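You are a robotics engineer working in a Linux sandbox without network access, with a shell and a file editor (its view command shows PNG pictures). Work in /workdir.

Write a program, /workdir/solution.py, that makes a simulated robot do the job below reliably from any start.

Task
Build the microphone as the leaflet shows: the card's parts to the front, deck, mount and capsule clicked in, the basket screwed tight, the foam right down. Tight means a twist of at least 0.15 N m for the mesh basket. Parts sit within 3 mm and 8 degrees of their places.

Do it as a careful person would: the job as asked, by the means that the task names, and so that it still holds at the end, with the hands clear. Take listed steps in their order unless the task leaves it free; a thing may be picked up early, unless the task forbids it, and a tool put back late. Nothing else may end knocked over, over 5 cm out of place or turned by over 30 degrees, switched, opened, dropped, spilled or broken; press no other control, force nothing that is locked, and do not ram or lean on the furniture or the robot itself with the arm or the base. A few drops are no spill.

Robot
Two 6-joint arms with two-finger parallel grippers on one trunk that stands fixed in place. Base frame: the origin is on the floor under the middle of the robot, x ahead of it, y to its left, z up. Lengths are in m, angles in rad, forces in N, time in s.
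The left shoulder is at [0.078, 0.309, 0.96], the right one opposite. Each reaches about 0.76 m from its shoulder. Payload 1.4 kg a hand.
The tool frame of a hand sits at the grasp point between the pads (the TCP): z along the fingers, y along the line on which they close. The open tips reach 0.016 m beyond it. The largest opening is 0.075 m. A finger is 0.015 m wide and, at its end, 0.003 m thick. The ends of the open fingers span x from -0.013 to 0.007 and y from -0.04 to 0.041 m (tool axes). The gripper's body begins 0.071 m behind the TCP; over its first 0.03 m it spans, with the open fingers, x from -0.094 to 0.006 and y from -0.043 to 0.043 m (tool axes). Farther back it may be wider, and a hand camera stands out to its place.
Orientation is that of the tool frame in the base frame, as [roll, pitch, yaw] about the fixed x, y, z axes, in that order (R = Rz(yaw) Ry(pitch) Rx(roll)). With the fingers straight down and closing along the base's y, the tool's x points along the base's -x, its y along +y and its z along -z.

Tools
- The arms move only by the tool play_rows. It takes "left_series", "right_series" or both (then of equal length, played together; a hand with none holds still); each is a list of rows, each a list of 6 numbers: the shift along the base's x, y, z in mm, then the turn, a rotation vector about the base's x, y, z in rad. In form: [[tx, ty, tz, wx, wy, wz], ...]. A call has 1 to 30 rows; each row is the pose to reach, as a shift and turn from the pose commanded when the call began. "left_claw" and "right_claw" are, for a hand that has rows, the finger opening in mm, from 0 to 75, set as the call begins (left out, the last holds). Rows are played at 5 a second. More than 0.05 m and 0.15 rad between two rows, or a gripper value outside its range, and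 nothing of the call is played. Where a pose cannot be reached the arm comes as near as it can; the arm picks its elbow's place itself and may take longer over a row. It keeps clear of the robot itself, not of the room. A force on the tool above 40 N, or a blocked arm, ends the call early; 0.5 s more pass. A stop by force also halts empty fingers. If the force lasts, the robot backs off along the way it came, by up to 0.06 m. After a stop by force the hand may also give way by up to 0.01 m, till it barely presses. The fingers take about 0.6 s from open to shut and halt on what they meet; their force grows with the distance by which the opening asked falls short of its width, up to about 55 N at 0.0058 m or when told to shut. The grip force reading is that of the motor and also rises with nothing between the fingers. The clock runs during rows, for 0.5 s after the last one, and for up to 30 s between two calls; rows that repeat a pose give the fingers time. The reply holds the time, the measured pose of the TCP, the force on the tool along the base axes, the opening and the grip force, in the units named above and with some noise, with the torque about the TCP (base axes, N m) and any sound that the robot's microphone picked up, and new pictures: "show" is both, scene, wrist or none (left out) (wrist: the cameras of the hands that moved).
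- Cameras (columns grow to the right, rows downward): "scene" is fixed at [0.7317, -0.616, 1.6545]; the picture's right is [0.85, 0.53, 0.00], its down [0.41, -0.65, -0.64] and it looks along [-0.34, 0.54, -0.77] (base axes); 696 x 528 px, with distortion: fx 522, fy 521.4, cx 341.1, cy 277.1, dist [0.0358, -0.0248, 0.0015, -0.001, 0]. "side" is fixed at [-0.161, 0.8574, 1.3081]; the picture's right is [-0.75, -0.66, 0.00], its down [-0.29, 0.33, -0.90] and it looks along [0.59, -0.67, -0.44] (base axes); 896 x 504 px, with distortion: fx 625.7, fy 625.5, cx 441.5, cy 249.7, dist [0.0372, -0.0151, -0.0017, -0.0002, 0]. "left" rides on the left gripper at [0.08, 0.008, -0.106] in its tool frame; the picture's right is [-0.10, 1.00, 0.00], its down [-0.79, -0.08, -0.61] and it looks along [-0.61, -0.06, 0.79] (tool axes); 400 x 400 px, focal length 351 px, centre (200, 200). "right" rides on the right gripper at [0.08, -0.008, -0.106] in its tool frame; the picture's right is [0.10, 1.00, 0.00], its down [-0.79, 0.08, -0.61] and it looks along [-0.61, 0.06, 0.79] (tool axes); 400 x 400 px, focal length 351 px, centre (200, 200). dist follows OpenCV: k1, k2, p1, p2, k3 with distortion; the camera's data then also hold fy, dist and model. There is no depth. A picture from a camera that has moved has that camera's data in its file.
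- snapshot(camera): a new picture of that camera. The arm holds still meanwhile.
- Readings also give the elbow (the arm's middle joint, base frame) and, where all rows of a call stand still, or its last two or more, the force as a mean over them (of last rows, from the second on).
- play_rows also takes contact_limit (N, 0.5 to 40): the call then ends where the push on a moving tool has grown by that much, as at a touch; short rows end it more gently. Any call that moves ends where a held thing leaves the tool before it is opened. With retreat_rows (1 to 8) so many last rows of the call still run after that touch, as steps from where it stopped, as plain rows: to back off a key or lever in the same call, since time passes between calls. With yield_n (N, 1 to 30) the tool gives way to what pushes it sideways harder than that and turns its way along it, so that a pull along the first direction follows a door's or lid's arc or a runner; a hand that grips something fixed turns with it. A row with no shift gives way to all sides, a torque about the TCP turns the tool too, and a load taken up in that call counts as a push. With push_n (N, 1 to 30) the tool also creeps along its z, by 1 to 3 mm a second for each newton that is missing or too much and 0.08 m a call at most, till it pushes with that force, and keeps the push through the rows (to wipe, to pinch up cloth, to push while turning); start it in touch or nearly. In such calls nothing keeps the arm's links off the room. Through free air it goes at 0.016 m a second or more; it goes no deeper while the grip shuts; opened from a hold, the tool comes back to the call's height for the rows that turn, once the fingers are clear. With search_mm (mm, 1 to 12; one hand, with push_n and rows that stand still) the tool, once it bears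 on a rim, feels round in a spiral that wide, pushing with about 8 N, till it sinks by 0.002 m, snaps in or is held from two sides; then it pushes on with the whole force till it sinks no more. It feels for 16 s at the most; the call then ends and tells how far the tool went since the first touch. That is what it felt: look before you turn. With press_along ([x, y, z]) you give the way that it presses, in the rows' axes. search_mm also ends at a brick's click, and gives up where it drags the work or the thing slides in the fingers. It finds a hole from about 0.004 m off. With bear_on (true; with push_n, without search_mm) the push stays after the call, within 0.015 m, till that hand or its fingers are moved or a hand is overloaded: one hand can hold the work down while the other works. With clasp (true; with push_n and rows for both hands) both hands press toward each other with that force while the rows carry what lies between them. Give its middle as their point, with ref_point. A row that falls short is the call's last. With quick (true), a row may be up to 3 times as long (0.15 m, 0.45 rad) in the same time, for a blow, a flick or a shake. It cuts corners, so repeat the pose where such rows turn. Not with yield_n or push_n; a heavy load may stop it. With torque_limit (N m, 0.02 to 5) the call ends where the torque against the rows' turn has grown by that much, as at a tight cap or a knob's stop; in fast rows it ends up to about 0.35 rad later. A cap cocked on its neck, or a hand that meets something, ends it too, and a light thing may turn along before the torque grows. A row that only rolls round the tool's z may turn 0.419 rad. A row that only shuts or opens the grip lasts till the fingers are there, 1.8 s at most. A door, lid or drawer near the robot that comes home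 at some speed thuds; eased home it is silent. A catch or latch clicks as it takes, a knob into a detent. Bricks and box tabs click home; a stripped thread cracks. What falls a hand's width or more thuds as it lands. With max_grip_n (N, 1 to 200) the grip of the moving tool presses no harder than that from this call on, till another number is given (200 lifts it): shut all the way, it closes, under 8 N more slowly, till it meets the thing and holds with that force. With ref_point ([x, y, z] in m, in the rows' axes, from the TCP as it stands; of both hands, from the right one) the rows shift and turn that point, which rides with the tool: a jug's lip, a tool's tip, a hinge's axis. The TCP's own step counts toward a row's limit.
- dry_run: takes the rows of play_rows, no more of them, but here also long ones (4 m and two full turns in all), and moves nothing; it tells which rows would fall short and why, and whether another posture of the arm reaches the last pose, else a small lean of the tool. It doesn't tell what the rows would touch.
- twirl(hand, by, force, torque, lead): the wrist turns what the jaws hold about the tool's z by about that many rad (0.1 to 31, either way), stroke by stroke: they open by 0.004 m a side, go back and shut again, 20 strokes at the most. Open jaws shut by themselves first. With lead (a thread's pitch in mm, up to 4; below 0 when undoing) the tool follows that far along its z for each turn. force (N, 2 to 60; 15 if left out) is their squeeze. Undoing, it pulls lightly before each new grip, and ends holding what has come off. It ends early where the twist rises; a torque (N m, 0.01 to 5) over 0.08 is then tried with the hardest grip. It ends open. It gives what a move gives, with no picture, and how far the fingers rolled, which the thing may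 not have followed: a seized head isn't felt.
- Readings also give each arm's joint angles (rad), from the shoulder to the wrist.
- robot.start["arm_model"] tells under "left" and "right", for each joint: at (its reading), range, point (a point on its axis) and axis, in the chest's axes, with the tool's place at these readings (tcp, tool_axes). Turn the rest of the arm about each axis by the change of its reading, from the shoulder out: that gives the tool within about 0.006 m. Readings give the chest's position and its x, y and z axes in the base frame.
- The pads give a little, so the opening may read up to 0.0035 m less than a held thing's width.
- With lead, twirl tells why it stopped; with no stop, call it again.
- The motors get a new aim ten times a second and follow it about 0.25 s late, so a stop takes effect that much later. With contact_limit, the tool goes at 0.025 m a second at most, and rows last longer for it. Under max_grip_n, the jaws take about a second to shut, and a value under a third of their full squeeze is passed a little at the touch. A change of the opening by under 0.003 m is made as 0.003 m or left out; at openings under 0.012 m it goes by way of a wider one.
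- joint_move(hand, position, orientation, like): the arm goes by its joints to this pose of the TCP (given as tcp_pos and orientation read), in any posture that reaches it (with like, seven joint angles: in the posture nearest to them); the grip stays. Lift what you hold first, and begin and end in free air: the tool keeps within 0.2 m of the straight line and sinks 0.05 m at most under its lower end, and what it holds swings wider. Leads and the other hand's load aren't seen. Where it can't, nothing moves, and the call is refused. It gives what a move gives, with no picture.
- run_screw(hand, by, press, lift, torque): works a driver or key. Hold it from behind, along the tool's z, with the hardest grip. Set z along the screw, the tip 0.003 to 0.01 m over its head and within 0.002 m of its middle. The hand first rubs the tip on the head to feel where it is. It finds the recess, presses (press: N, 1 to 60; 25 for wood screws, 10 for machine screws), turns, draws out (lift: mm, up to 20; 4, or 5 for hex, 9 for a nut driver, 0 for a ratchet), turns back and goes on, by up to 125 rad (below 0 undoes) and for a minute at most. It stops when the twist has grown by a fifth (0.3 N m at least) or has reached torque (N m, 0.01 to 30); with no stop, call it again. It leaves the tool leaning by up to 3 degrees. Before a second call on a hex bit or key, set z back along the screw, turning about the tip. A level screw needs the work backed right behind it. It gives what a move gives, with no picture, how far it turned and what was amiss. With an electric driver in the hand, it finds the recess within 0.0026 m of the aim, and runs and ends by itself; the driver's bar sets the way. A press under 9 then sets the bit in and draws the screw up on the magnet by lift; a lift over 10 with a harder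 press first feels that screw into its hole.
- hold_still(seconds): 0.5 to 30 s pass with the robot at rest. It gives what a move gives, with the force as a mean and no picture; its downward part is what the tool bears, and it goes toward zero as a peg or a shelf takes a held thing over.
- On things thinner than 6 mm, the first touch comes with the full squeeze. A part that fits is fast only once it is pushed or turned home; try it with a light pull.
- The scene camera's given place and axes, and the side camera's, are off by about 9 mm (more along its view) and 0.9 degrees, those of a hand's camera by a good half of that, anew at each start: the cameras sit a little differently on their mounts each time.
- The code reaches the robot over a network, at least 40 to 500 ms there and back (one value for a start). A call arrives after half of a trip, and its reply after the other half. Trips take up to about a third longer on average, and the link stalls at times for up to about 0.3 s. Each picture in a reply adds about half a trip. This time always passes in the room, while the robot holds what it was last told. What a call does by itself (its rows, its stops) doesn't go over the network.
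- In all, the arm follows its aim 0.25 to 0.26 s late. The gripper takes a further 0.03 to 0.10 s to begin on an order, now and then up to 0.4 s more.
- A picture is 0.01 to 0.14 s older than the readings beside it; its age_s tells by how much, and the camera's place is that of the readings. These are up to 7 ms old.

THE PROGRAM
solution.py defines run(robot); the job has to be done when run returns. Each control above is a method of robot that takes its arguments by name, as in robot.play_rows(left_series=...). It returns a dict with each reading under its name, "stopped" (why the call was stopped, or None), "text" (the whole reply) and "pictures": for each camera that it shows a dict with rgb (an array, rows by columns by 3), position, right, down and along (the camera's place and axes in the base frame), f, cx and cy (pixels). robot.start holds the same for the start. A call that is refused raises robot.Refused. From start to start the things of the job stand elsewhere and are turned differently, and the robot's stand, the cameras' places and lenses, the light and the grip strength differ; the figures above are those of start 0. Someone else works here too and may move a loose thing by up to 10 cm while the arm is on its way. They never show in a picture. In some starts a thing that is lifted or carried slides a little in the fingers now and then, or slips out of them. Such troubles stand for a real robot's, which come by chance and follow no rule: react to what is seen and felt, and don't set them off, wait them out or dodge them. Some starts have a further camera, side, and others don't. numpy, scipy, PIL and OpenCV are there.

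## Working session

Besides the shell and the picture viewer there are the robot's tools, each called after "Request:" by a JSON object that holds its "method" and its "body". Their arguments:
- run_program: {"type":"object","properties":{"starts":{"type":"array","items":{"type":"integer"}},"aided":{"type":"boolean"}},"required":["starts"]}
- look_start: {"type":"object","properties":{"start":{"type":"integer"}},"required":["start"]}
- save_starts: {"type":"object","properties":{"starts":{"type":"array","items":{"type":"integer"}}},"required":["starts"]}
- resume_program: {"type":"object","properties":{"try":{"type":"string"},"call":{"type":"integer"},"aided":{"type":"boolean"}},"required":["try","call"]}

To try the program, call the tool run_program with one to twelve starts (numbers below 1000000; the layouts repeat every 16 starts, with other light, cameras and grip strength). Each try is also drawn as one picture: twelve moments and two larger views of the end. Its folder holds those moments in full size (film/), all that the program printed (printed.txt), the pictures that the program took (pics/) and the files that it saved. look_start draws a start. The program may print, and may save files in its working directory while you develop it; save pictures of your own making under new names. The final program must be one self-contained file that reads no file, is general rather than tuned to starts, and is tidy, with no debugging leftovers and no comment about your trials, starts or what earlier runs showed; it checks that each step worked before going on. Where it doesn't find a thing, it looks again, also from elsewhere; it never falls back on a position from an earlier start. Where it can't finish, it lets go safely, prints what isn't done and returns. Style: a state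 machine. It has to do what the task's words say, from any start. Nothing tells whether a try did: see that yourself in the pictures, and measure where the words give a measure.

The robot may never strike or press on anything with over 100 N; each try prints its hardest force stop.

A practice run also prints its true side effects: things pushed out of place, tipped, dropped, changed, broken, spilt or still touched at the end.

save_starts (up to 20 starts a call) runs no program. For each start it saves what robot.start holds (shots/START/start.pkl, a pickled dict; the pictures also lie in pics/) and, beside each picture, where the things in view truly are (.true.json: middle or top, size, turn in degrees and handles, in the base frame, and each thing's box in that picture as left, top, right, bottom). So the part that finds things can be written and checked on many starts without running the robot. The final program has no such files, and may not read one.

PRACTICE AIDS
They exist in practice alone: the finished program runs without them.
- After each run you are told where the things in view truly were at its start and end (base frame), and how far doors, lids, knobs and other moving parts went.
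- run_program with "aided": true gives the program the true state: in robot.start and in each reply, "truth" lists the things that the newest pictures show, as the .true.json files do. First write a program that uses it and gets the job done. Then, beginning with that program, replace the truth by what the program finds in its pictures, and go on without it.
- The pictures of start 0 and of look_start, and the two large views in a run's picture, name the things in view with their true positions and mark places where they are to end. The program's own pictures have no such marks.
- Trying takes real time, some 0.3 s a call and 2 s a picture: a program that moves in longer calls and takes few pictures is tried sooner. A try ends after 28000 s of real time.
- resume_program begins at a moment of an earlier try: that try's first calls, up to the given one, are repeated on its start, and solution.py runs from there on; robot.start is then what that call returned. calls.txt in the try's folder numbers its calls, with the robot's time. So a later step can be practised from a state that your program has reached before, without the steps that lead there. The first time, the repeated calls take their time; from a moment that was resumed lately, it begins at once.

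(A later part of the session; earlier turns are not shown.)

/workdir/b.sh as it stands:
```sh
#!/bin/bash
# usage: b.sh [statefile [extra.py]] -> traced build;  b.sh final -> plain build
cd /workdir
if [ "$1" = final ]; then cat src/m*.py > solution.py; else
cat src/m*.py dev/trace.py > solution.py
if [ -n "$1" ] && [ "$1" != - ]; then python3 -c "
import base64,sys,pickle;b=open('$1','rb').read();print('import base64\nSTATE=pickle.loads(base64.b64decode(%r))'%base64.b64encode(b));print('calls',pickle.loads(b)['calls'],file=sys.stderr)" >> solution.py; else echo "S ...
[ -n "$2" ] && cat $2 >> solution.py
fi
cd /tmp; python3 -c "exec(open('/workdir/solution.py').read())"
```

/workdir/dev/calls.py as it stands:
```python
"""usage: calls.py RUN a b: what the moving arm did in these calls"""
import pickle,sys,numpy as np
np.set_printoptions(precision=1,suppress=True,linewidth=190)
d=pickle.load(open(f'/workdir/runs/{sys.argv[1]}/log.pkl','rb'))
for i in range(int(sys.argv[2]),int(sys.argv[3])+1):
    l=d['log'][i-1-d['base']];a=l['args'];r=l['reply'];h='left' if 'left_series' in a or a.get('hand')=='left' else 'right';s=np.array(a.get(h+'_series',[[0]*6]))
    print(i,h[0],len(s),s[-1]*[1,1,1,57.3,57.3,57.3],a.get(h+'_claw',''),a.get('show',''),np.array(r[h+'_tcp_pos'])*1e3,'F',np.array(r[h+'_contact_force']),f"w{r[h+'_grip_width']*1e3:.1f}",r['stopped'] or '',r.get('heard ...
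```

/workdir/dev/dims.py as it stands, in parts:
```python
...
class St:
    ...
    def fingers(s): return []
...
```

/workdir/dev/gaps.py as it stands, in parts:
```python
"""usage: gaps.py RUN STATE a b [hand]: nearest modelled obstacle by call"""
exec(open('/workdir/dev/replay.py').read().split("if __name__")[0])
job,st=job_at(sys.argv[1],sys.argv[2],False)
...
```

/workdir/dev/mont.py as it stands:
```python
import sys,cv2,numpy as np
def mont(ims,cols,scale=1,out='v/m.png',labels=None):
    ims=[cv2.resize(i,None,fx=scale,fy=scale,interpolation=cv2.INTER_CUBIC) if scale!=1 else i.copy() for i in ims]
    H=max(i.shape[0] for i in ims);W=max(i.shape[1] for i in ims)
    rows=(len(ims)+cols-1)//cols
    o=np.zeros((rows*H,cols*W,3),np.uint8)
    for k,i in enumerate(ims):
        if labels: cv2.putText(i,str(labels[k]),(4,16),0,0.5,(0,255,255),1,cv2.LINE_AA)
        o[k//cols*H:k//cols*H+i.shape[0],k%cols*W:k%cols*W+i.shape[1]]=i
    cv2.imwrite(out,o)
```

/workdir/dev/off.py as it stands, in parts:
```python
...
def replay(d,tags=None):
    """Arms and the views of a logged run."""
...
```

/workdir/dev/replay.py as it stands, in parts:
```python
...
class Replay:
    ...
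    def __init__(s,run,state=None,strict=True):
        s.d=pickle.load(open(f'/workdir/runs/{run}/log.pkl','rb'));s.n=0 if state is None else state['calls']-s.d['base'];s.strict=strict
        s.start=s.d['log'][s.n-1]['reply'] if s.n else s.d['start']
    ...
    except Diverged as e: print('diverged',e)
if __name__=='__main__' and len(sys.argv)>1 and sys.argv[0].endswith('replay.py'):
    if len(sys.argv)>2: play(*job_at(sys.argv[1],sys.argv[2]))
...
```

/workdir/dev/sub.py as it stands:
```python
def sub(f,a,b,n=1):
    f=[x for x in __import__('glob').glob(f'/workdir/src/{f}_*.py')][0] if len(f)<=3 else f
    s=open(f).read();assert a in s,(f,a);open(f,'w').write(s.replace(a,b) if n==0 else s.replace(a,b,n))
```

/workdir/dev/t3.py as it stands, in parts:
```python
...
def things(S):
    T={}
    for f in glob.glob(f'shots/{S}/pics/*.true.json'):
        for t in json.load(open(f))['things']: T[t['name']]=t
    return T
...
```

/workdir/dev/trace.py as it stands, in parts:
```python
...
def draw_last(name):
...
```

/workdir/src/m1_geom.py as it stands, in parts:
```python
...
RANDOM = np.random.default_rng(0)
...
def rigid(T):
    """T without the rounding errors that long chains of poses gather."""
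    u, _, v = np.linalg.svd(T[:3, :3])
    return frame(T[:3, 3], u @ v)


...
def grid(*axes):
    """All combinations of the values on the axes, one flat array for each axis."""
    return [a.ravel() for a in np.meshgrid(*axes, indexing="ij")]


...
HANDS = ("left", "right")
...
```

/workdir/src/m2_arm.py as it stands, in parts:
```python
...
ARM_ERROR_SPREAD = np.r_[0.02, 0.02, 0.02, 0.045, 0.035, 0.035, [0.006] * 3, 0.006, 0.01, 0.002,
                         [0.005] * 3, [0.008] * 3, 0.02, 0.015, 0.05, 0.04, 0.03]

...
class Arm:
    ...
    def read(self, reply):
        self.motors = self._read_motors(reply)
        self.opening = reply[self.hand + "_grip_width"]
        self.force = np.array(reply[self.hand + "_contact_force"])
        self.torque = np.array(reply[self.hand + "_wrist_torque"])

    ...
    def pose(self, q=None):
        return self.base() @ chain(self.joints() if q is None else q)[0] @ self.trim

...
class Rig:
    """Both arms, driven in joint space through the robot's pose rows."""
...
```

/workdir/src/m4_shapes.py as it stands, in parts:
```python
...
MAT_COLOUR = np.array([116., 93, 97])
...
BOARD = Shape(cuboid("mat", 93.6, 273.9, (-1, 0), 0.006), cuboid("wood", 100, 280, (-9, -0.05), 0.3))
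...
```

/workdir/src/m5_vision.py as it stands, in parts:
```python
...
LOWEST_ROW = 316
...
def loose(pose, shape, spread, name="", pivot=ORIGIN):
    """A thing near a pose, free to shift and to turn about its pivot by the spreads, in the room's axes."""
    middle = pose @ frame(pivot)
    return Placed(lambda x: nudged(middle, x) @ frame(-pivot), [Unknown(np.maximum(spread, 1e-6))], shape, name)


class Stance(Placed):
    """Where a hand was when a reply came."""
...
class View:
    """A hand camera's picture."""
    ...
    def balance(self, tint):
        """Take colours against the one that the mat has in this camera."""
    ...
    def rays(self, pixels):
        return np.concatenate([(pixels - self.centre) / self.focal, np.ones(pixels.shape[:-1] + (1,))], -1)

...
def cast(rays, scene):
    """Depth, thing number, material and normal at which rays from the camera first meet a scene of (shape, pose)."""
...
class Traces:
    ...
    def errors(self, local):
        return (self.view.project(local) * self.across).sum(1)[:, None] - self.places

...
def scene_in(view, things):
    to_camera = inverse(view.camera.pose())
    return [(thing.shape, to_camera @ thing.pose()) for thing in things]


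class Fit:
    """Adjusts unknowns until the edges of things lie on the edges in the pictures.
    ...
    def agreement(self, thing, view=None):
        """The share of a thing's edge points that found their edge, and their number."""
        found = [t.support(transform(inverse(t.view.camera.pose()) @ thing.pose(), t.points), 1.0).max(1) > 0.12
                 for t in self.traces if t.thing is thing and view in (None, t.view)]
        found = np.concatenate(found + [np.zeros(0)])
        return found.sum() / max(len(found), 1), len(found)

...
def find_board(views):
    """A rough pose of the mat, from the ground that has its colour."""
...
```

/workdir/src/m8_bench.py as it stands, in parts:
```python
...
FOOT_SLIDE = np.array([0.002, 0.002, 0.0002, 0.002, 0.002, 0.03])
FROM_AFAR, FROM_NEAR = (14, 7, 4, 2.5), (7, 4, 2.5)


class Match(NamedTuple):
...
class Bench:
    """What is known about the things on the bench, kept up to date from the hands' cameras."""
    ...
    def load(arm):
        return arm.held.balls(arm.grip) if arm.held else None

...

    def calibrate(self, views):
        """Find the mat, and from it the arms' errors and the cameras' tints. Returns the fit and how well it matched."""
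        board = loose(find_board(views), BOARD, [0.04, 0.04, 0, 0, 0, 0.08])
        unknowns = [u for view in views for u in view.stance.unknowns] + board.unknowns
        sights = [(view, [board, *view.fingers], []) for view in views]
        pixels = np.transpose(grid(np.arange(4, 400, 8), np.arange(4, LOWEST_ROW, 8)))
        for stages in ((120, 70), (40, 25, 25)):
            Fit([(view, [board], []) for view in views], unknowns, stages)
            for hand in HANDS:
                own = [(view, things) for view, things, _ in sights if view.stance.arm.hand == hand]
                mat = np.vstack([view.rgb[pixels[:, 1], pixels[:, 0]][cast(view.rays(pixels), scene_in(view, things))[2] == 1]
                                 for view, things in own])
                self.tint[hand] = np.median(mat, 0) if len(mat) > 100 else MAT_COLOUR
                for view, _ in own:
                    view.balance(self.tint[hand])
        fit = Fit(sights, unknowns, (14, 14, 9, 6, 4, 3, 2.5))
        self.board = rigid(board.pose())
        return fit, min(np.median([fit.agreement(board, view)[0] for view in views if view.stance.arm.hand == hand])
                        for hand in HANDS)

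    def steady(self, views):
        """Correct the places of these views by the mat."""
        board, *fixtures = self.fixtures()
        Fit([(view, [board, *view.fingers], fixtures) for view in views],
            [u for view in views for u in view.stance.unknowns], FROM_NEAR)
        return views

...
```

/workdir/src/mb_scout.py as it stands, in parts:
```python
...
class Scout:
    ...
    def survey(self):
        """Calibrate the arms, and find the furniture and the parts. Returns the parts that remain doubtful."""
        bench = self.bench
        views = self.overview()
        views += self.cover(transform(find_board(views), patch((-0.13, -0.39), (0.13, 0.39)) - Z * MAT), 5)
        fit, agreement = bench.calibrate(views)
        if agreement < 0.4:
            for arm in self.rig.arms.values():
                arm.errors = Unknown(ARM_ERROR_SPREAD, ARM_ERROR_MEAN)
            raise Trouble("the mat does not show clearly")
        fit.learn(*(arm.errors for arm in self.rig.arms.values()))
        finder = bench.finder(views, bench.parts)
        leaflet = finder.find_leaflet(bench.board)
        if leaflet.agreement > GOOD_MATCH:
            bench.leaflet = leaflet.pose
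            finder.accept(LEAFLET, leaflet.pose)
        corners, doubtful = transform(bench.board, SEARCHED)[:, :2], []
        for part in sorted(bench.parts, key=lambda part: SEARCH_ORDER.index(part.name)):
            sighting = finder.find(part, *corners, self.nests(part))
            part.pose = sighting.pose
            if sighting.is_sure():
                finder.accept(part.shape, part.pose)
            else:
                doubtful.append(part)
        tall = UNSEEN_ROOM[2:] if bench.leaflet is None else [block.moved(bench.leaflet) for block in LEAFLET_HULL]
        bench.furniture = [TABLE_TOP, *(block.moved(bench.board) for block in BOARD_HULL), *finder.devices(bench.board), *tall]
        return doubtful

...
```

```bash
cd /workdir; cat src/m5*; grep -n "FINGER" -B1 -A6 src/m4* | head -50
```

```text
# ----------------------------------------------------------------------------- pictures

LOWEST_ROW = 316
WOBBLE = np.r_[[0.0006] * 3, [0.002] * 3]


class Placed:
    """Something with a shape whose pose follows from unknowns."""

    def __init__(self, place, unknowns=(), shape=None, name=""):
        self.place, self.unknowns, self.shape, self.name = place, list(unknowns), shape, name

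    def pose(self):
        return self.place(*(u.value for u in self.unknowns))

    def linearised(self, columns, size):
        """The pose, and its twist about the room's origin for each standardised unknown in columns."""
        pose, twists = self.pose(), np.zeros((6, size))
        for k, unknown in enumerate(self.unknowns):
            if unknown in columns:
                values = [u.value for u in self.unknowns]
                values[k] = unknown.value + unknown.root.T * 1e-3
                change = difference(self.place(*values), pose) * 1e3
                change[:, :3] += np.cross(pose[:3, 3], change[:, 3:])
                twists[:, columns[unknown]] += change.T
        return pose, twists


def fixed(pose, shape, name=""):
    return Placed(lambda: pose, (), shape, name)


def loose(pose, shape, spread, name="", pivot=ORIGIN):
    """A thing near a pose, free to shift and to turn about its pivot by the spreads, in the room's axes."""
    middle = pose @ frame(pivot)
    return Placed(lambda x: nudged(middle, x) @ frame(-pivot), [Unknown(np.maximum(spread, 1e-6))], shape, name)


class Stance(Placed):
    """Where a hand was when a reply came."""

    def __init__(self, arm):
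        motors = arm.motors

        def place(errors, wobble):
            return arm.base(errors) @ chain(bent_joints(motors, errors))[0] @ small_motion(wobble)

        super().__init__(place, [arm.errors, Unknown(WOBBLE)])
        self.arm, self.opening = arm, arm.opening

    def carrying(self, local, unknowns=(), shape=None, name=""):
        """Something that rides on this hand; local gives its pose in the tool frame."""
        count = len(self.unknowns)
        return Placed(lambda *v: self.place(*v[:count]) @ local(*v[count:]), [*self.unknowns, *unknowns], shape, name)

    def fingers(self):
        return [self.carrying(lambda s=side: frame(Y * s * self.opening / 2), (), FINGERS[side], "finger")
                for side in FINGERS]


class View:
    """A hand camera's picture."""

    def __init__(self, stance, picture, tint):
        self.stance, self.focal = stance, picture["f"]
        self.centre = np.array([picture["cx"], picture["cy"]]) - 0.5
        self.camera = stance.carrying(stance.arm.camera_seat, [stance.arm.errors])
        self.rgb, self.fingers = picture["rgb"], stance.fingers()
        self.balance(tint)

    def balance(self, tint):
        """Take colours against the one that the mat has in this camera."""
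        self.image = cv2.GaussianBlur(self.rgb / np.float32(tint), (0, 0), 0.55)
        soft = cv2.GaussianBlur(self.image, (0, 0), 0.6) + np.float32(0.06)
        light = np.log(soft.mean(2))
        contrast = np.sqrt(cv2.blur((light - cv2.blur(light, (7, 7))) ** 2, (5, 5)))
        self.colours = np.dstack([np.log(soft[..., 0] / soft[..., 1]), np.log(soft[..., 2] / soft[..., 1]),
                                  light, contrast])
        self._misfits = {}

    def misfit(self, material, shaded):
        """How many spreads, squared, each pixel's colour lies from a material's, which may be in the shade."""
        if (material, shaded) not in self._misfits:
            middle, spread = np.float32(COLOURS[MATERIALS[material]])[:, :3]
            error, shade = (self.colours[..., :3] - middle) / spread, SHADE / spread
            depth = shaded * np.clip(error @ shade / (shade @ shade + 1.5), 0, 1.2)
            self._misfits[material, shaded] = ((error - depth[..., None] * shade) ** 2).sum(2) + 1.5 * depth ** 2
        return self._misfits[material, shaded]

    def likeness(self, materials, pixels, shaded=False):
        """How well the pixels in each row suit that row's material, from 0 to 1."""
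        result = np.ones(pixels.shape[:-1], np.float32)
        for material in set(materials) - {0}:
            rows = materials == material
            result[rows] = 1 / (1 + (read_pixels(self.misfit(material, shaded), pixels[rows]) / 7) ** 2)
        return result

    def project(self, local):
        return local[..., :2] / np.maximum(local[..., 2:], 1e-3) * self.focal + self.centre

    def rays(self, pixels):
        return np.concatenate([(pixels - self.centre) / self.focal, np.ones(pixels.shape[:-1] + (1,))], -1)

    def shows(self, pixels, border=3):
        return (pixels > border).all(-1) & (pixels[..., 0] < 399 - border) & (pixels[..., 1] < LOWEST_ROW)


def read_pixels(image, pixels):
    pixels = pixels.astype(np.float32)
    return cv2.remap(image, pixels[..., 0], pixels[..., 1], cv2.INTER_LINEAR, borderMode=cv2.BORDER_REPLICATE)


def passing(directions, centre, radius):
    """Which rays from the camera pass through a ball."""
    return np.nonzero(centre @ centre - np.maximum(directions @ centre, 0) ** 2 <= radius ** 2)[0]


def cast(rays, scene):
    """Depth, thing number, material and normal at which rays from the camera first meet a scene of (shape, pose)."""
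    depth, thing = np.full(len(rays), np.inf), np.full(len(rays), -1)
    material, normal = np.zeros(len(rays), int), np.zeros((len(rays), 3))
    directions = unit(rays)
    for number, (shape, pose) in enumerate(scene):
        R, place = pose[:3, :3], pose[:3, 3]
        within = passing(directions, R @ shape.centre + place, shape.radius)
        for solid in shape.solids if len(within) else ():
            near = within[passing(directions[within], R @ solid.centre + place, solid.radius)]
            if len(near):
                reach, normals = solid.hit(-place @ R, rays[near] @ R)
                first = reach < depth[near]
                near = near[first]
                depth[near], thing[near], material[near] = reach[first], number, solid.material
                normal[near] = normals[first] @ R.T
    return depth, thing, material, normal


class Traces:
    """Points of one thing in one view, each with the places across its edge where the picture has a like edge."""

    def __init__(self, view, thing, points, across, places, weights):
        self.view, self.thing = view, thing
        self.points, self.across, self.places, self.weights = points, across, places, weights

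    def errors(self, local):
        return (self.view.project(local) * self.across).sum(1)[:, None] - self.places

    def support(self, local, width):
        return self.weights * np.exp(-0.5 * (self.errors(local) / width) ** 2)


def strongest_peaks(profiles, offsets, weights, count):
    """Offsets and weights of the weightiest local maxima in each row of profiles."""
    before, middle, after = profiles[:, :-2], profiles[:, 1:-1], profiles[:, 2:]
    weights = weights[:, 1:-1] * ((middle > before) & (middle >= after))
    places = offsets[1:-1] + (offsets[1] - offsets[0]) / 2 * (before - after) / np.minimum(before + after - 2 * middle, -1e-9)
    best = np.argsort(-weights, 1)[:, :count]
    return np.take_along_axis(places, best, 1), np.take_along_axis(weights, best, 1)


def image_directions(view, local, tangents):
    pixels = view.project(local)
    along = unit(view.project(local + tangents * 1e-4) - pixels)
    return pixels, along, along[:, ::-1] * [-1, 1]


def trace_edges(view, thing, scene, number, reach):
    """Match the visible edges of the scene's thing with this number, up to reach pixels away."""
    shape, pose = scene[number]
    if not len(passing(Z[None], transform(pose, shape.centre), shape.radius + 0.63 * norm(transform(pose, shape.centre)))):
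        return None
    solids = shape.solids[:1] if shape is BOARD else shape.solids
    points, tangents = map(np.vstack, zip(*(solid.outline(inverse(pose)[:3, 3]) for solid in solids)))
    local = transform(pose, points)
    pixels, along, across = image_directions(view, local, tangents @ pose[:3, :3].T)
    keep = np.nonzero(view.shows(pixels) & (local[:, 2] > 0.03))[0]
    if len(keep) < 3:
        return None
    keep = keep[cast(view.rays(pixels[keep]), scene)[0] > local[keep, 2] - 0.0004]
    cells = np.c_[np.round(pixels[keep] / 3), np.round(heading(along[keep]) % np.pi)]
    keep = keep[np.unique(cells, True, axis=0)[1]]
    one, two = (cast(view.rays(pixels[keep] + across[keep] * s), scene) for s in (-1.2, 1.2))
    plain = (one[1] == two[1]) & (one[2] == two[2])
    worth = np.where(plain, 0.4 * (norm(one[3] - two[3]) > 0.5), 1.0) * ((one[1] == number) | (two[1] == number))
    if shape is BOARD:
        worth *= (one[1] == number) & (two[1] == number)
    keep, sides, worth = keep[worth > 0], (one[2][worth > 0], two[2][worth > 0]), worth[worth > 0]
    if len(keep) < 3:
        return None
    pixels, along, across = pixels[keep], along[keep], across[keep]
    step = 0.5 if reach < 10 else 1.0
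    offsets = np.arange(-reach, reach + 0.1, step)
    line = pixels[:, None] + across[:, None] * offsets[:, None]

    def strip(shift):
        return sum(read_pixels(view.image, line + (across * shift + along * t)[:, None]) for t in (-1.5, 0, 1.5)) / 3

    low, high = strip(-0.6), strip(0.6)
    change = norm(high - low)
    strength = change / (norm(high + low) / 2 + 0.5)
    weights = strength ** 2 / (strength ** 2 + 0.05 ** 2) * view.shows(line, 1) * worth[:, None]
    for side, shift in zip(sides, (-2, 2)):
        weights = weights * (0.05 + 0.95 * view.likeness(side, line + across[:, None] * shift, shape is not BOARD))
    places, weights = strongest_peaks(change, offsets, weights, 4)
    return Traces(view, thing, points[keep], across, places + (pixels * across).sum(1)[:, None], weights)


def trace_grid(view, board, scene, number, reach):
    """Match the faint lines that are printed on the mat."""
    lengthwise = [(i * MAT_GRID[0], y, 0, 0, 1, 0) for i in (-1, 0, 1) for y in (np.arange(-10, 10) + 0.5) * MAT_GRID[1] / 2]
    crosswise = [(x, j * MAT_GRID[1], 0, 1, 0, 0) for j in range(-5, 6) for x in (np.arange(-4, 4) + 0.5) * MAT_GRID[0] / 2]
    points, tangents = np.hsplit(np.array(lengthwise + crosswise), 2)
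    pose = scene[number][1]
    local = transform(pose, points)
    pixels, along, across = image_directions(view, local, tangents @ pose[:3, :3].T)
    keep = view.shows(pixels, 12) & (local[:, 2] > 0.03) & (local[:, 2] < 0.45)
    keep[keep] = cast(view.rays(pixels[keep]), scene)[1] == number
    if keep.sum() < 3:
        return None
    pixels, along, across = pixels[keep], along[keep], across[keep]
    offsets = np.arange(-reach - 3, reach + 3.1, 0.5)
    line = pixels[:, None] + across[:, None] * offsets[:, None]
    light = np.array([read_pixels(view.image, line + along[:, None] * t).mean(2) for t in range(-8, 9)])
    even = (light.max((0, 2)) < 1.35 * light.min((0, 2))) & (view.likeness(np.ones(len(line), int), line).min(1) > 0.4)
    profile = np.log(light.mean(0) + 1e-3)
    ridge = profile[:, 4:-4] - np.maximum(profile[:, :-8], profile[:, 8:])
    weights = np.clip(ridge / 0.02, 0, 1) ** 2 * even[:, None]
    places, weights = strongest_peaks(profile[:, 4:-4], offsets[4:-4], weights, 2)
    return Traces(view, board, points[keep], across, places + (pixels * across).sum(1)[:, None], weights)


def trace_rim(view, board, scene, number, reach):
    """Match the mat's outline by where its colour ends, which works from far off."""
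    corners = np.array([(-1, -1, 0), (-1, 1, 0), (1, 1, 0), (1, -1, 0), (-1, -1, 0)]) * np.r_[MAT_HALF, 0]
    sides = [(np.linspace(a, b, 32)[1:-1], np.tile(unit(b - a), (30, 1))) for a, b in zip(corners, corners[1:])]
    points, tangents = map(np.vstack, zip(*sides))
    pose = scene[number][1]
    local = transform(pose, points)
    pixels, _, across = image_directions(view, local, tangents @ pose[:3, :3].T)
    across *= np.sign(((view.project(transform(pose, points * 0.99)) - pixels) * across).sum(1))[:, None]
    offsets = np.linspace(-reach, reach, 61)
    line = pixels[:, None] + across[:, None] * offsets[:, None]
    mat, table, wood = (view.likeness(np.full(len(line), MATERIALS.index(name)), line) for name in ("mat", "table", "wood"))
    outside = np.cumsum((np.maximum(table, wood) - mat) * view.shows(line, 1) * (local[:, 2:] > 0.05), 1)
    contrast = np.minimum(outside, outside - outside[:, -1:])
    places, weights = strongest_peaks(outside, offsets + reach / 60, np.clip(contrast / 4, 0, 1) ** 2, 1)
    return Traces(view, board, points, across, places + (pixels * across).sum(1)[:, None], weights)


def scene_in(view, things):
    to_camera = inverse(view.camera.pose())
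    return [(thing.shape, to_camera @ thing.pose()) for thing in things]


class Fit:
    """Adjusts unknowns until the edges of things lie on the edges in the pictures.

    sights lists (view, things to match, things that only hide); stages lists how far to look, in pixels.
    """

    def __init__(self, sights, unknowns, stages):
        self.unknowns = list(dict.fromkeys(unknowns))
        ends = np.cumsum([len(u.mean) for u in self.unknowns])
        self.columns = {u: slice(end - len(u.mean), end) for u, end in zip(self.unknowns, ends)}
        self.z = np.concatenate([np.linalg.solve(u.root, u.value - u.mean) for u in self.unknowns])
        for reach in stages:
            self.traces = []
            for view, matched, hiding in sights:
                scene = scene_in(view, [*matched, *hiding])
                for number, thing in enumerate(matched):
                    tracer = trace_rim if thing.shape is BOARD and reach > 20 else trace_edges
                    self.traces.append(tracer(view, thing, scene, number, reach))
                    if thing.shape is BOARD and reach < 7:
                        self.traces.append(trace_grid(view, thing, scene, number, reach))
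            self.traces = [t for t in self.traces if t is not None]
            for width in np.maximum(reach * np.array([0.5, 0.35, 0.25, 0.2]), 0.6):
                self._improve(width)

    def equations(self, width):
        """For each trace: its points' weights and errors, and how the errors change with the points and the unknowns."""
        linear = {}
        for trace in self.traces:
            for item in (trace.view.camera, trace.thing):
                if item not in linear:
                    linear[item] = item.linearised(self.columns, len(self.z))
            (camera, camera_twists), (pose, twists) = linear[trace.view.camera], linear[trace.thing]
            points = transform(pose, trace.points)
            local = transform(inverse(camera), points)
            support = trace.support(local, width)
            total = support.sum(1) + 1e-9
            error = (support * trace.errors(local)).sum(1) / total
            weight = total / (total + 0.15) / (3 * width ** 2)
            weight /= 1 + weight.sum() * width ** 2 / 60
            slope = np.c_[trace.across, -(trace.across * local[:, :2]).sum(1) / local[:, 2]]
            slope = slope * (trace.view.focal / local[:, 2:]) @ camera[:3, :3].T
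            yield weight, error, slope, np.c_[slope, np.cross(points, slope)] @ (twists - camera_twists)

    def _improve(self, width):
        self.information, pull = np.eye(len(self.z)), self.z.copy()
        for weight, error, _, rows in self.equations(width):
            self.information += rows.T @ (rows * weight[:, None])
            pull += rows.T @ (weight * error)
        self.z -= np.linalg.solve(self.information, pull)
        self.apply()

    def apply(self):
        for unknown, columns in self.columns.items():
            unknown.value = unknown.mean + unknown.root @ self.z[columns]

    def agreement(self, thing, view=None):
        """The share of a thing's edge points that found their edge, and their number."""
        found = [t.support(transform(inverse(t.view.camera.pose()) @ thing.pose(), t.points), 1.0).max(1) > 0.12
                 for t in self.traces if t.thing is thing and view in (None, t.view)]
        found = np.concatenate(found + [np.zeros(0)])
        return found.sum() / max(len(found), 1), len(found)

    def learn(self, *unknowns):
        """Let the result be the new belief about these unknowns."""
        covariance = np.linalg.inv(self.information)
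        for unknown in unknowns:
            columns = self.columns[unknown]
            unknown.mean = unknown.value.copy()
            unknown.root = unknown.root @ np.linalg.cholesky(covariance[columns, columns])


def find_board(views):
    """A rough pose of the mat, from the ground that has its colour."""
    xs, ys = np.arange(0.15, 0.8, 0.005), np.arange(-0.7, 0.6, 0.005)
    x, y = grid(xs, ys)
    votes = np.zeros(len(x))
    for view in views:
        local = transform(inverse(view.camera.pose()), np.c_[x, y, np.full(len(x), MAT)])
        pixels = view.project(local)
        seen = np.nonzero(view.shows(pixels) & (local[:, 2] > 0.05) & (local[:, 2] < 0.8))[0]
        seen = seen[cast(view.rays(pixels[seen]), scene_in(view, view.fingers))[1] < 0]
        mat, table = (view.likeness(np.full(len(seen), MATERIALS.index(name)), pixels[seen, None])[:, 0]
                      for name in ("mat", "table"))
        votes[seen] += 1.0 * (mat > 0.6) - (table > 0.6) - 0.1
    votes = np.float32(votes.reshape(len(xs), len(ys)))
    best = []
    for yaw in np.radians(np.arange(-12, 13, 2)):
        a, b = grid(np.arange(-36, 37) * 0.005, np.arange(-64, 65) * 0.005)
        inside = (np.abs(np.c_[a, b] @ about(Z, yaw)[:2, :2]) < MAT_HALF).all(1)
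        score = cv2.filter2D(votes, -1, np.float32(inside.reshape(73, 129)), borderType=cv2.BORDER_CONSTANT)
        best.append((score.max(), yaw, score.argmax()))
    _, yaw, k = max(best)
    return frame((x[k], y[k], MAT), about(Z, yaw))
112-    def section(z):
113:        back = -0.0067 - 0.695 * (FINGER_TIP - z)
114:        return [(FINGER_FRONT, 0, z), (FINGER_FRONT, side * finger_thickness(z), z), (back, 0, z), (back, side * 0.002, z)]
115:    return Shape(*(Solid("finger", section(a) + section(b)) for a, b in ((FINGER_TIP, -0.0097), (-0.0097, -0.064))))
116-
117-
118:FINGERS = {side: finger_shape(side) for side in (-1, 1)}
119-MAT_HALF = np.array([0.094, 0.274])
120-MAT_GRID = np.array([0.047, 0.04893])
121-BOARD = Shape(cuboid("mat", 93.6, 273.9, (-1, 0), 0.006), cuboid("wood", 100, 280, (-9, -0.05), 0.3))
122-RACK_PLACE, HOLDER_PLACE = np.array([-0.045, 0.13, 0]), np.array([-0.045, -0.13, 0])
123-RACK = Shape(cuboid("wood", 7, 21, (0, 9.5)),
124-             *(cuboid("wood", (1.5 * a, 7 * a), (13.5 * b, 21 * b), (9.5, 30)) for a in (-1, 1) for b in (-1, 1)))
```

```bash
cd /workdir; cat > dev/fing.py <<'E'
"""finger calibration check on logged runs: fing.py RUN..."""
exec(open('/workdir/dev/replay.py').read().split("if __name__")[0])
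def survey_views(run):
    d=pickle.load(open(f'/workdir/runs/{run}/log.pkl','rb'))
    class R: start=d['start']
    rig=Rig(R);bench=Bench(rig);views=[]
    for l in d['log'][:40]:
        r=l['reply']
        for a in rig.arms.values(): a.read(r)
        for h,p in (r.get('pictures') or {}).items():
            if len(views)<12: views.append(View(Stance(rig.arms[h]),p,bench.tint[h]))
    return bench,views
def report(bench,fit,views):
    s=''
    for h,a in bench.rig.arms.items():
        own=[v for v in views if v.stance.arm is a]
        s+=f" {h[0]} {a.errors.value[12:15]*1e3}{a.errors.value[15:18]*1e3} "+' '.join(f'{np.mean([fit.agreement(v.fingers[k])[0] for v in own]):.2f}' for k in (0,1))
    return s
if __name__=='__main__' and sys.argv[0].endswith('fing.py'):
  for run in sys.argv[1:]:
    bench,views=survey_views(run);fit,agr=bench.calibrate(views);print(run,f'{agr:.2f}',report(bench,fit,views),flush=True)
    fit.sights=[s for s in fit.sights if s[0].stance.arm.hand=='left'][1:3];LAST[0]=fit,fit.sights;draw_last('/tmp/m.jpg')
E
export OMP_NUM_THREADS=1; python3 dev/fing.py 038_start2 038_start3 038_start4 038_start8 > /tmp/o1 & python3 dev/fing.py 043_start0 043_start6 043_start8; wait; cat /tmp/o1; python3 dev/fing.py 043_start5
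```

```text
043_start0 0.66  l [-6.  -1.3  3.5][ 2.6 -3.2  2.2] 0.71 0.70 r [ 9.1 -5.  12.2][ 0.  -5.3 -2.6] 0.74 0.71
043_start6 0.64  l [-6.9  0.8 -3.3][14.2 -1.9 -4.8] 0.72 0.68 r [ 2.8 -0.5 -5.9][ 5.2 -4.3  7.9] 0.79 0.77
043_start8 0.69  l [-4.1  2.5  4.3][-5.2 11.3  4.2] 0.18 0.71 r [ 3.1 -1.4 -1. ][-3.7 -5.7 -1.3] 0.72 0.77
038_start2 0.70  l [ 5.4 -1.8  4.5][ 2.  -6.3  1.9] 0.69 0.70 r [-5.  -6.5 -8.3][-7.  -0.7 -7. ] 0.72 0.67
038_start3 0.71  l [-2.4 -0.6 -0.9][ 2.5  4.6 -1.9] 0.72 0.74 r [ 0.8 -1.7 -4.2][ 4.1  5.3 -2.7] 0.70 0.74
038_start4 0.53  l [-6.   0.1 -0.4][ 4.9 -0.7  5.1] 0.70 0.72 r [ 1.4 -0.8  3.3][-4.5 -0.2  1.7] 0.69 0.70
038_start8 0.69  l [-3.1  2.2  6.8][-4.2  9.7  5.1] 0.20 0.69 r [ 3.2 -1.3 -0.9][-3.2 -6.3 -1.2] 0.73 0.75
043_start5 0.77  l [-4.5 -2.3  0.1][-0.4 -9.  14.6] 0.74 0.22 r [-4.9  4.9 -7.1][ -7.7  -1.7 -11.9] 0.63 0.69
```

View /tmp/m.jpg

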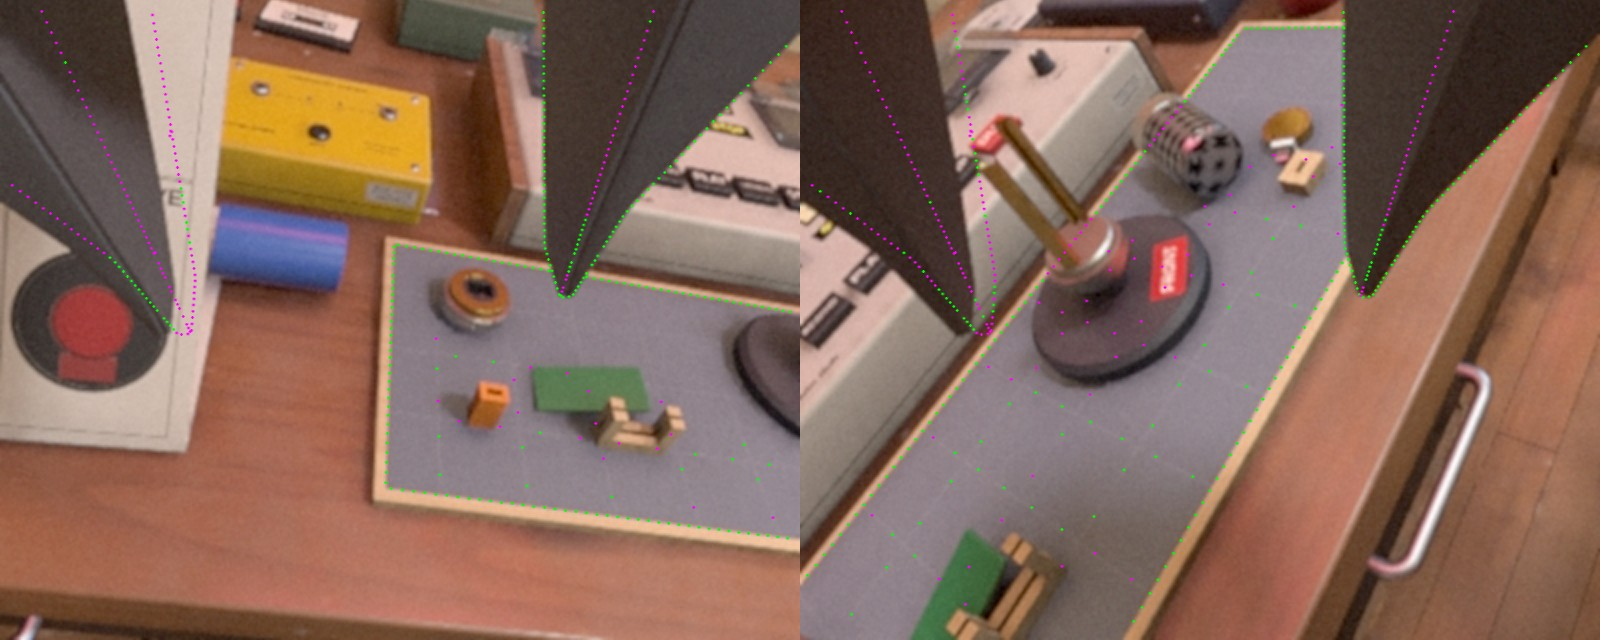

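```bash
cd /workdir; python3 - <<'E'
exec(open('dev/sub.py').read())
sub('m8','''        for stages in ((120, 70), (40, 25, 25)):
            Fit([(view, [board], []) for view in views], unknowns, stages)
''','''        for stages, matched in (((120, 70), 1), ((50, 40, 25, 25), 3)):
            Fit([(view, things[:matched], []) for view, things, _ in sights], unknowns, stages)
''')
E
cat dev/off.py | head -60; ls runs | tr '\n' ' ' | cut -c1-900
```

```text
"""Offline helpers: load the modules and logged runs."""
import glob,pickle,sys,time,os
for _f in sorted(glob.glob('/workdir/src/m*.py')): exec(compile(open(_f).read(),_f,'exec'))
sys.path.insert(0,'/workdir/dev')
from mont import mont
np.set_printoptions(precision=1,suppress=True,linewidth=190)
SURVEYS=[f'009_start{i}' for i in range(8)]+[f'010_start{i}' for i in range(24,32)]
def load(run): return pickle.load(open(f'/workdir/runs/{run}/log.pkl','rb'))
def truth(r):
    t=r.get('truth') or [];t=t['things'] if isinstance(t,dict) else t
    return {x['name']:x for x in t}
def alltruth(d):
    T=truth(d['start'])
    for l in d['log']: T.update(truth(l['reply']))
    return T
TINT=np.array([116.,93,97])
def replay(d,tags=None):
    """Arms and the views of a logged run."""
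    arms={h:Arm(h,d['start']) for h in HANDS};views=[]
    for i,l in enumerate(d['log']):
        r=l['reply']
        if not r.get('pictures') or (tags and l['tag'] not in tags): continue
        st={}
        for h,a in arms.items():
            a.read(r)
            st[h]=Stance(a)
        for h,p in r['pictures'].items():
            v=View(st[h],p,TINT);v.tag=l['tag'];v.index=i;v.truth=truth(r);v.stances=st;views.append(v)
    return arms,views
def draw(view,things,hiding=(),scale=2,box=None,gamma=.7,colour=(0,255,0)):
    im=cv2.resize((255*(view.rgb[...,::-1]/255.)**gamma).astype(np.uint8),None,fx=scale,fy=scale,interpolation=cv2.INTER_CUBIC)
    sc=scene_in(view,[*things,*hiding])
    for n,t in enumerate(things):
        for tr in (trace_edges(view,t,sc,n,2.5),trace_grid(view,t,sc,n,2.5) if t.shape is BOARD else None):
            if tr is None: continue
            loc=transform(sc[n][1],tr.points);ok=tr.support(loc,1.).max(1)>.12
            for p,o in zip(view.project(loc),ok): cv2.circle(im,tuple(np.round(((p+.5)*scale-.5)*4).astype(int)),3,colour if o else (255,0,255),-1,cv2.LINE_AA,2)
    if box is not None:
        c,half=box;im=cv2.copyMakeBorder(im,*[400*scale]*4,cv2.BORDER_CONSTANT);u,v=(np.clip(np.round(c),-200,600).astype(int)+400)*scale;im=im[v-half*scale:v+half*scale,u-half*scale:u+half*scale]
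    return cv2.rotate(im,cv2.ROTATE_180)
def calibrate(arms,views,b0=None,stages=(45,25,12,6,3,2.5)):
    if b0 is None: b0,score=find_board(views)
    board=loose(b0,BOARD,[.03,.03,0,0,0,.05],'board')
    for v in views: v.fing=v.stance.fingers()
    U=[a.errors for a in arms.values()]+[v.stance.unknowns[1] for v in views]+board.unknowns
    Fit([(v,[board],[]) for v in views],U,[s for s in stages if s>20])
    fit=Fit([(v,[board,*v.fing],[]) for v in views],U,[s for s in stages if s<=20])
    return board,fit
from scipy.spatial import cKDTree
def shape_system(fit,make,params,width=.7,delta=.03):
    """Information and pull for shape parameters (mm), with the poses eliminated. make(params)->{thing name: shape}."""
    keys=list(params);base=make(params);trees=[]
    feat=lambda P,T:np.c_[P,np.abs(T)*.003]
    for k in keys:
        sh=make({**params,k:params[k]+delta});t={}
        for n,s in sh.items():
            P=np.vstack([x.points for x in s]);T=np.vstack([x.tangents for x in s]);P0=np.vstack([x.points for x in base[n]]);T0=np.vstack([x.tangents for x in base[n]])
            j=cKDTree(feat(P,T)).query(feat(P0,T0))[1];D=P[j]-P0;D-=T0*(D*T0).sum(1)[:,None];D/=delta;D[norm(D)>.004]=0
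            t[n]=D
        trees.append(t)
002_start0 003_start0 003_start11 003_start3 004_start0 004_start3 005_start11 006_start11 008_start13 009_start0 009_start1 009_start2 009_start3 009_start4 009_start5 009_start6 009_start7 010_start24 010_start25 010_start26 010_start27 010_start28 010_start29 010_start30 010_start31 011_start6 012_start11 013_start6 014_start6 015_start11 016_start11 017_start11 018_start11 019_start11 020_start11 021_start11 022_start11 023_start11 024_start11 025_start11 026_start11 027_start11 028_start11 029_start11 030_start2 030_start3 030_start4 030_start8 031_start4 032_start4 033_start4 034_start4 035_start4 036_start4 037_start3 038_start2 038_start3 038_start4 038_start8 039_start3 040_start3 041_start3 042_start3 043_start0 043_start5 043_start6 043_start8 
```

```bash
cd /workdir; sed -i "s/^    fit.sights=\[s for s in fit.sights.*$//" dev/fing.py; export OMP_NUM_THREADS=1; time (python3 dev/fing.py 043_start5 043_start8 038_start8 038_start4 009_start{0,1,2,3,4,5,6,7} > /tmp/o1 2>&1 & python3 dev/fing.py 043_start0 043_start6 038_start2 038_start3 010_start{24,25,26,27,28,29,30,31} > /tmp/o2 2>&1; wait); cat /tmp/o1 /tmp/o2
```

```text
043_start5 0.77  l [-7.7 -1.7  7.9][ 9.6  0.8 13.2] 0.74 0.67 r [-4.9  4.9 -7.1][ -7.7  -1.8 -11.9] 0.63 0.68
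043_start8 0.70  l [ 1.2  2.1 15.7][ 7.5 -3.   6.7] 0.69 0.70 r [ 3.1 -1.4 -1. ][-3.6 -5.8 -1.3] 0.72 0.77
038_start8 0.69  l [ 1.1  2.1 15.7][ 6.9 -2.3  6.5] 0.70 0.71 r [ 3.2 -1.3 -0.9][-3.2 -6.4 -1.2] 0.73 0.75
038_start4 0.52  l [-6.1  0.1 -0.4][ 4.9 -0.4  5. ] 0.70 0.72 r [ 1.4 -0.8  3.3][-4.5 -0.1  1.7] 0.69 0.70
009_start0 0.63  l [-5.7 -1.3  3.5][ 2.1 -4.7  3.2] 0.75 0.68 r [ 8.6 -4.9 12.2][ 0.  -1.8 -4.7] 0.75 0.72
009_start1 0.66  l [-2.7 -1.4  1.5][-8.9 18.3  3.3] 0.63 0.72 r [-2.9 -2.  -7.7][-9.2 -4.  -0.7] 0.70 0.63
009_start2 0.75  l [ 5.5 -1.8  4.5][ 1.2 -6.9  2. ] 0.73 0.68 r [-5.  -6.6 -8.2][-8.4 -1.1 -7.4] 0.64 0.69
009_start3 0.70  l [-2.7 -0.5 -1. ][ 3.2  6.5 -2.5] 0.74 0.73 r [ 1.4 -1.6 -4.2][ 3.9  1.6 -1.8] 0.71 0.71
009_start4 0.59  l [-6.1  0.2 -0.4][ 6.3 -0.2  5.2] 0.71 0.74 r [ 1.3 -0.7  3.2][-4.1  1.   1.2] 0.73 0.68
009_start5 0.72  l [-7.5 -1.7  7.9][ 8.6 -0.5 13.5] 0.74 0.71 r [-5.4  5.2 -7.1][ -6.1   1.6 -12.8] 0.60 0.69
009_start6 0.65  l [-6.8  0.8 -3.3][14.3 -2.2 -5.2] 0.69 0.70 r [ 2.9 -0.4 -5.9][ 6.1 -5.   8.6] 0.76 0.77
009_start7 0.66  l [-1.9 -1.  -0.6][-7.9 -2.1  0.2] 0.74 0.71 r [-3.2 -1.4  3.2][ 3.3  3.1 -4.4] 0.71 0.68
043_start0 0.66  l [-6.  -1.3  3.5][ 2.5 -3.2  2.3] 0.71 0.70 r [ 9.1 -5.  12.2][ 0.  -5.2 -2.6] 0.74 0.71
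043_start6 0.64  l [-6.8  0.8 -3.3][14.1 -2.  -4.8] 0.72 0.67 r [ 2.8 -0.5 -5.9][ 5.1 -4.4  7.9] 0.80 0.76
038_start2 0.70  l [ 5.4 -1.8  4.5][ 2.  -6.3  1.9] 0.69 0.70 r [-5.  -6.5 -8.3][-6.9 -0.7 -7. ] 0.72 0.67
038_start3 0.71  l [-2.4 -0.6 -0.9][ 2.5  4.6 -1.9] 0.72 0.74 r [ 0.8 -1.7 -4.2][ 4.   5.4 -2.8] 0.70 0.74
010_start24 0.70  l [-0.3 -4.  -5.8][-1.5 -3.4 -3.7] 0.68 0.71 r [ -0.8  -0.8 -13.6][-5.1 -2.3 -2.3] 0.70 0.72
010_start25 0.77  l [ 0.7 -2.8  5.9][-2.3 -0.4  6.4] 0.75 0.69 r [-0.2 -3.  -7.1][ 2.5  9.6 -2.4] 0.71 0.73
010_start26 0.67  l [ 2.3 -7.   8.9][ 1.  -4.5  8.1] 0.75 0.75 r [1.6 1.6 4.9][-0.7  5.2 -5.8] 0.67 0.70
010_start27 0.68  l [-8.   0.6  7.4][ 0.9 -2.3  3.3] 0.74 0.71 r [ 0.4 -1.3  7.1][ 1.   9.1 -4. ] 0.72 0.76
010_start28 0.68  l [0.4 1.1 8.8][-4.7 -1.4  1.8] 0.74 0.69 r [  0.9  -3.4 -10. ][6.7 6.3 8.9] 0.68 0.76
010_start29 0.68  l [-5.4  1.8 -8.6][-1.7 10.1 -0.3] 0.72 0.66 r [3.2 1.9 8. ][5.2 1.3 2.3] 0.68 0.70
010_start30 0.72  l [-3.8 -3.7  2.2][ 1.8 -1.   6.7] 0.74 0.71 r [-0.8 -8.1 -1.1][-6.6  4.4  5.4] 0.76 0.75
010_start31 0.70  l [ 3.2 -1.9 -0.1][ 4.1 -6.2  2.5] 0.74 0.73 r [ 2.9 -3.6 -2.6][ 1.8 14.4 -7.9] 0.63 0.74
real	2m1.013s
user	3m46.916s
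sys	0m1.610s
```

```bash
cd /workdir; python3 - <<'E'
exec(open('dev/sub.py').read())
s=open('src/m8_bench.py').read()
i=s.index("    def calibrate(self, views):");j=s.index("    def steady(self")
s=s[:i]+'''    def find_tints(self, sights):
        """Take the colour that the mat has in each camera as that camera's tint."""
        pixels = np.transpose(grid(np.arange(4, 400, 8), np.arange(4, LOWEST_ROW, 8)))
        for hand in HANDS:
            own = [(view, things) for view, things, _ in sights if view.stance.arm.hand == hand]
            mat = np.vstack([view.rgb[pixels[:, 1], pixels[:, 0]][cast(view.rays(pixels), scene_in(view, things))[2] == 1]
                             for view, things in own])
            self.tint[hand] = np.median(mat, 0) if len(mat) > 100 else MAT_COLOUR
            for view, _ in own:
                view.balance(self.tint[hand])

    def calibrate(self, views):
        """Find the mat, and from it and the fingers the arms' errors. Returns the fit and how well it matched."""
        board = loose(find_board(views), BOARD, [0.04, 0.04, 0, 0, 0, 0.08])
        unknowns = [u for view in views for u in view.stance.unknowns] + board.unknowns
        sights = [(view, [board, *view.fingers], []) for view in views]
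        Fit([(view, [board], []) for view in views], unknowns, (120, 70))
        for _ in range(4):
            self.find_tints(sights)
            Fit(sights, unknowns, (50, 40, 25, 25))
            self.find_tints(sights)
            fit = Fit(sights, unknowns, (14, 14, 9, 6, 4, 3, 2.5))
            matches = {arm: np.median([[fit.agreement(thing, view)[0] for thing in things]
                                       for view, things, _ in sights if view.stance.arm is arm], 0).min()
                       for arm in self.rig.arms.values()}
            if min(matches.values()) > GOOD_CALIBRATION:
                break
            min(matches, key=matches.get).errors.value[12:15] = RANDOM.normal(size=3) * ARM_ERROR_SPREAD[12:15]
        self.board = rigid(board.pose())
        return fit, min(matches.values())

'''+s[j:]
s=s.replace("FROM_AFAR, FROM_NEAR = (14, 7, 4, 2.5), (7, 4, 2.5)\n","FROM_AFAR, FROM_NEAR = (14, 7, 4, 2.5), (7, 4, 2.5)\nGOOD_CALIBRATION = 0.42\n")
open('src/m8_bench.py','w').write(s)
sub('mb','if agreement < 0.4:','if agreement <= GOOD_CALIBRATION:')
sub('m2','[0.005] * 3, [0.008] * 3, 0.02','0.005, 0.004, 0.008, [0.008] * 3, 0.02')
E
sed -n '/CHOOSE foam/,$p' runs/043_start6/trace.txt | cut -c1-190; python3 dev/calls.py 043_start6 606 616 | cut -c1-170; python3 dev/fing.py 043_start5
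```

```text
581 CHOOSE foam t1552
581   move right cost2.3 w58 lean30 through=True goal=None
581 TAKE foam t1552
584   ex  foam 65/87/212 d[ 0.4  0.5 -0.2  0.1 -0.   0.5] 
589   taken w54.4/57.6 dev[ 0.2 -0.4  0.9]
590 INSERT foam t1581
594   ex  foam 68/73/306 0/0/0 0/0/0 94/89/67 84/76/55 0/0/0 0/0/0 99/80/196 d[-1.  -0.6  1.1  0.3 -1.   0.7] off[ 1.6 -3.2 68.2][0.6 0.4 0. ] TRUE xy[-4. -1.] z222 yaw-71 tilt0
604   ex  foam 69/74/316 0/0/0 0/0/0 97/89/64 84/75/62 0/0/0 0/0/0 98/79/180 d[-0.1  0.3  0.1 -0.6 -0.5  0.1] off[ 0.6  1.  57. ][0.6 0.9 0. ] TRUE xy[1. 0.] z212 yaw-71 tilt0
612   ex  foam 74/74/321 0/0/0 0/0/0 98/90/63 82/77/55 0/0/0 0/0/0 98/79/180 d[ 0.  -0.1 -0.  -0.1  0.1 -0.3] off[ 0.3  0.  58.6][0.6 1.  0. ] TRUE xy[0. 0.] z213 yaw-71 tilt0
613     sink 48 h49.0
614 STOP stopped in row 4 (right hand): the held thing left the tool; the commanded pose is now the measured one
615 TROUBLE a move ended early (stopped in row 4 (right hand): the held thing left the tool; the commanded pose is now the measured one)
615 RECOVER foam t1635
618   ex  foam 63/73/197 d[-0.9 -0.1  2.3  0.3 -1.5 -0.2] off[-0.7  2.2 40.9][1.1 0.4 0. ] TRUE xy[0. 0.] z196 yaw-72 tilt2
621 LOCATE foam t1644
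621 CHOOSE foam t1644
621 CHECK foam t1644
626   ex T foam 80/94/168 100/94/26 0/0/0 99/92/80 88/84/68 0/0/0 0/0/0 87/66/38 d[ -1.5  -0.8 -41.3  -0.3   0.6   0.1] off[ 0.2  0.5 -0.4][0.5 0.2 0. ] TRUE xy[1. 1.] z154 yaw-73 tilt0
626 NEXT_PART foam t1661
626 FINISH  t1661
606 r 4 [-0.   0.6 -0.2 -0.4 -0.2  0.9]   [ 411.6   15.2 1034.4] F [ 0.7  0.1 -0.1] w54.4  
607 r 4 [-0.3 -0.3  0.2  0.1  0.  -0.1]   [ 411.2   14.  1032.9] F [2.6 2.3 1.1] w54.4  
608 r 4 [ 0.   0.2 -0.8 -0.2  0.   0.3]   [ 411.6   13.6 1032.8] F [ 0.8  0.3 -0.1] w54.4  
609 r 4 [-0.  -0.2  0.8  0.2 -0.  -0.3]   [ 411.2   13.5 1034.8] F [0.9 1.  1.2] w54.4  
610 r 4 [-0.1 -0.1  0.8  0.1 -0.1 -0.1]   [ 411.6   14.1 1036.1] F [1.3 0.8 1.2] w54.4  
611 r 4 [ 0.2  0.3 -0.7 -0.1  0.1 -0. ]   [ 411.7   14.1 1035.9] F [1.7 0.8 2. ] w54.4  
612 l 1 [0. 0. 0. 0. 0. 0.]  wrist [ 355.6  120.3 1037.5] F [ 1.7 -0.4 -0.1] w75.0  
613 r 10 [ 1.1  0.9 -9.8 -0.9  0.9 -0. ]   [ 412.8   15.1 1026.3] F [-2.8 -2.5 -2.7] w54.4  
614 r 5 [-0.6  0.2 -2.  -0.  -0.4 -0.2]   [ 411.6   15.1 1021.1] F [-0.8 -0.8 -0.6] w54.2 stopped in row 4 (right hand): the held thing left the tool; the commanded pose 
615 r 1 [0. 0. 0. 0. 0. 0.]   [ 411.8   15.  1021. ] F [1.4 1.5 0.7] w54.4  
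616 l 4 [ 0.5  0.9 -1.7  0.2  0.5  0.2]   [ 355.7  120.6 1037.2] F [-1.   0.  -1.4] w75.0  
043_start5 0.65  l [-7.8 -1.7  7.9][ 9.6  1.  13.2] 0.74 0.68 r [-4.8  4.9 -7.1][ -7.7  -1.9 -11.9] 0.63 0.68
```

```bash
cd /workdir; ./b.sh
```

```text
(no output)
```

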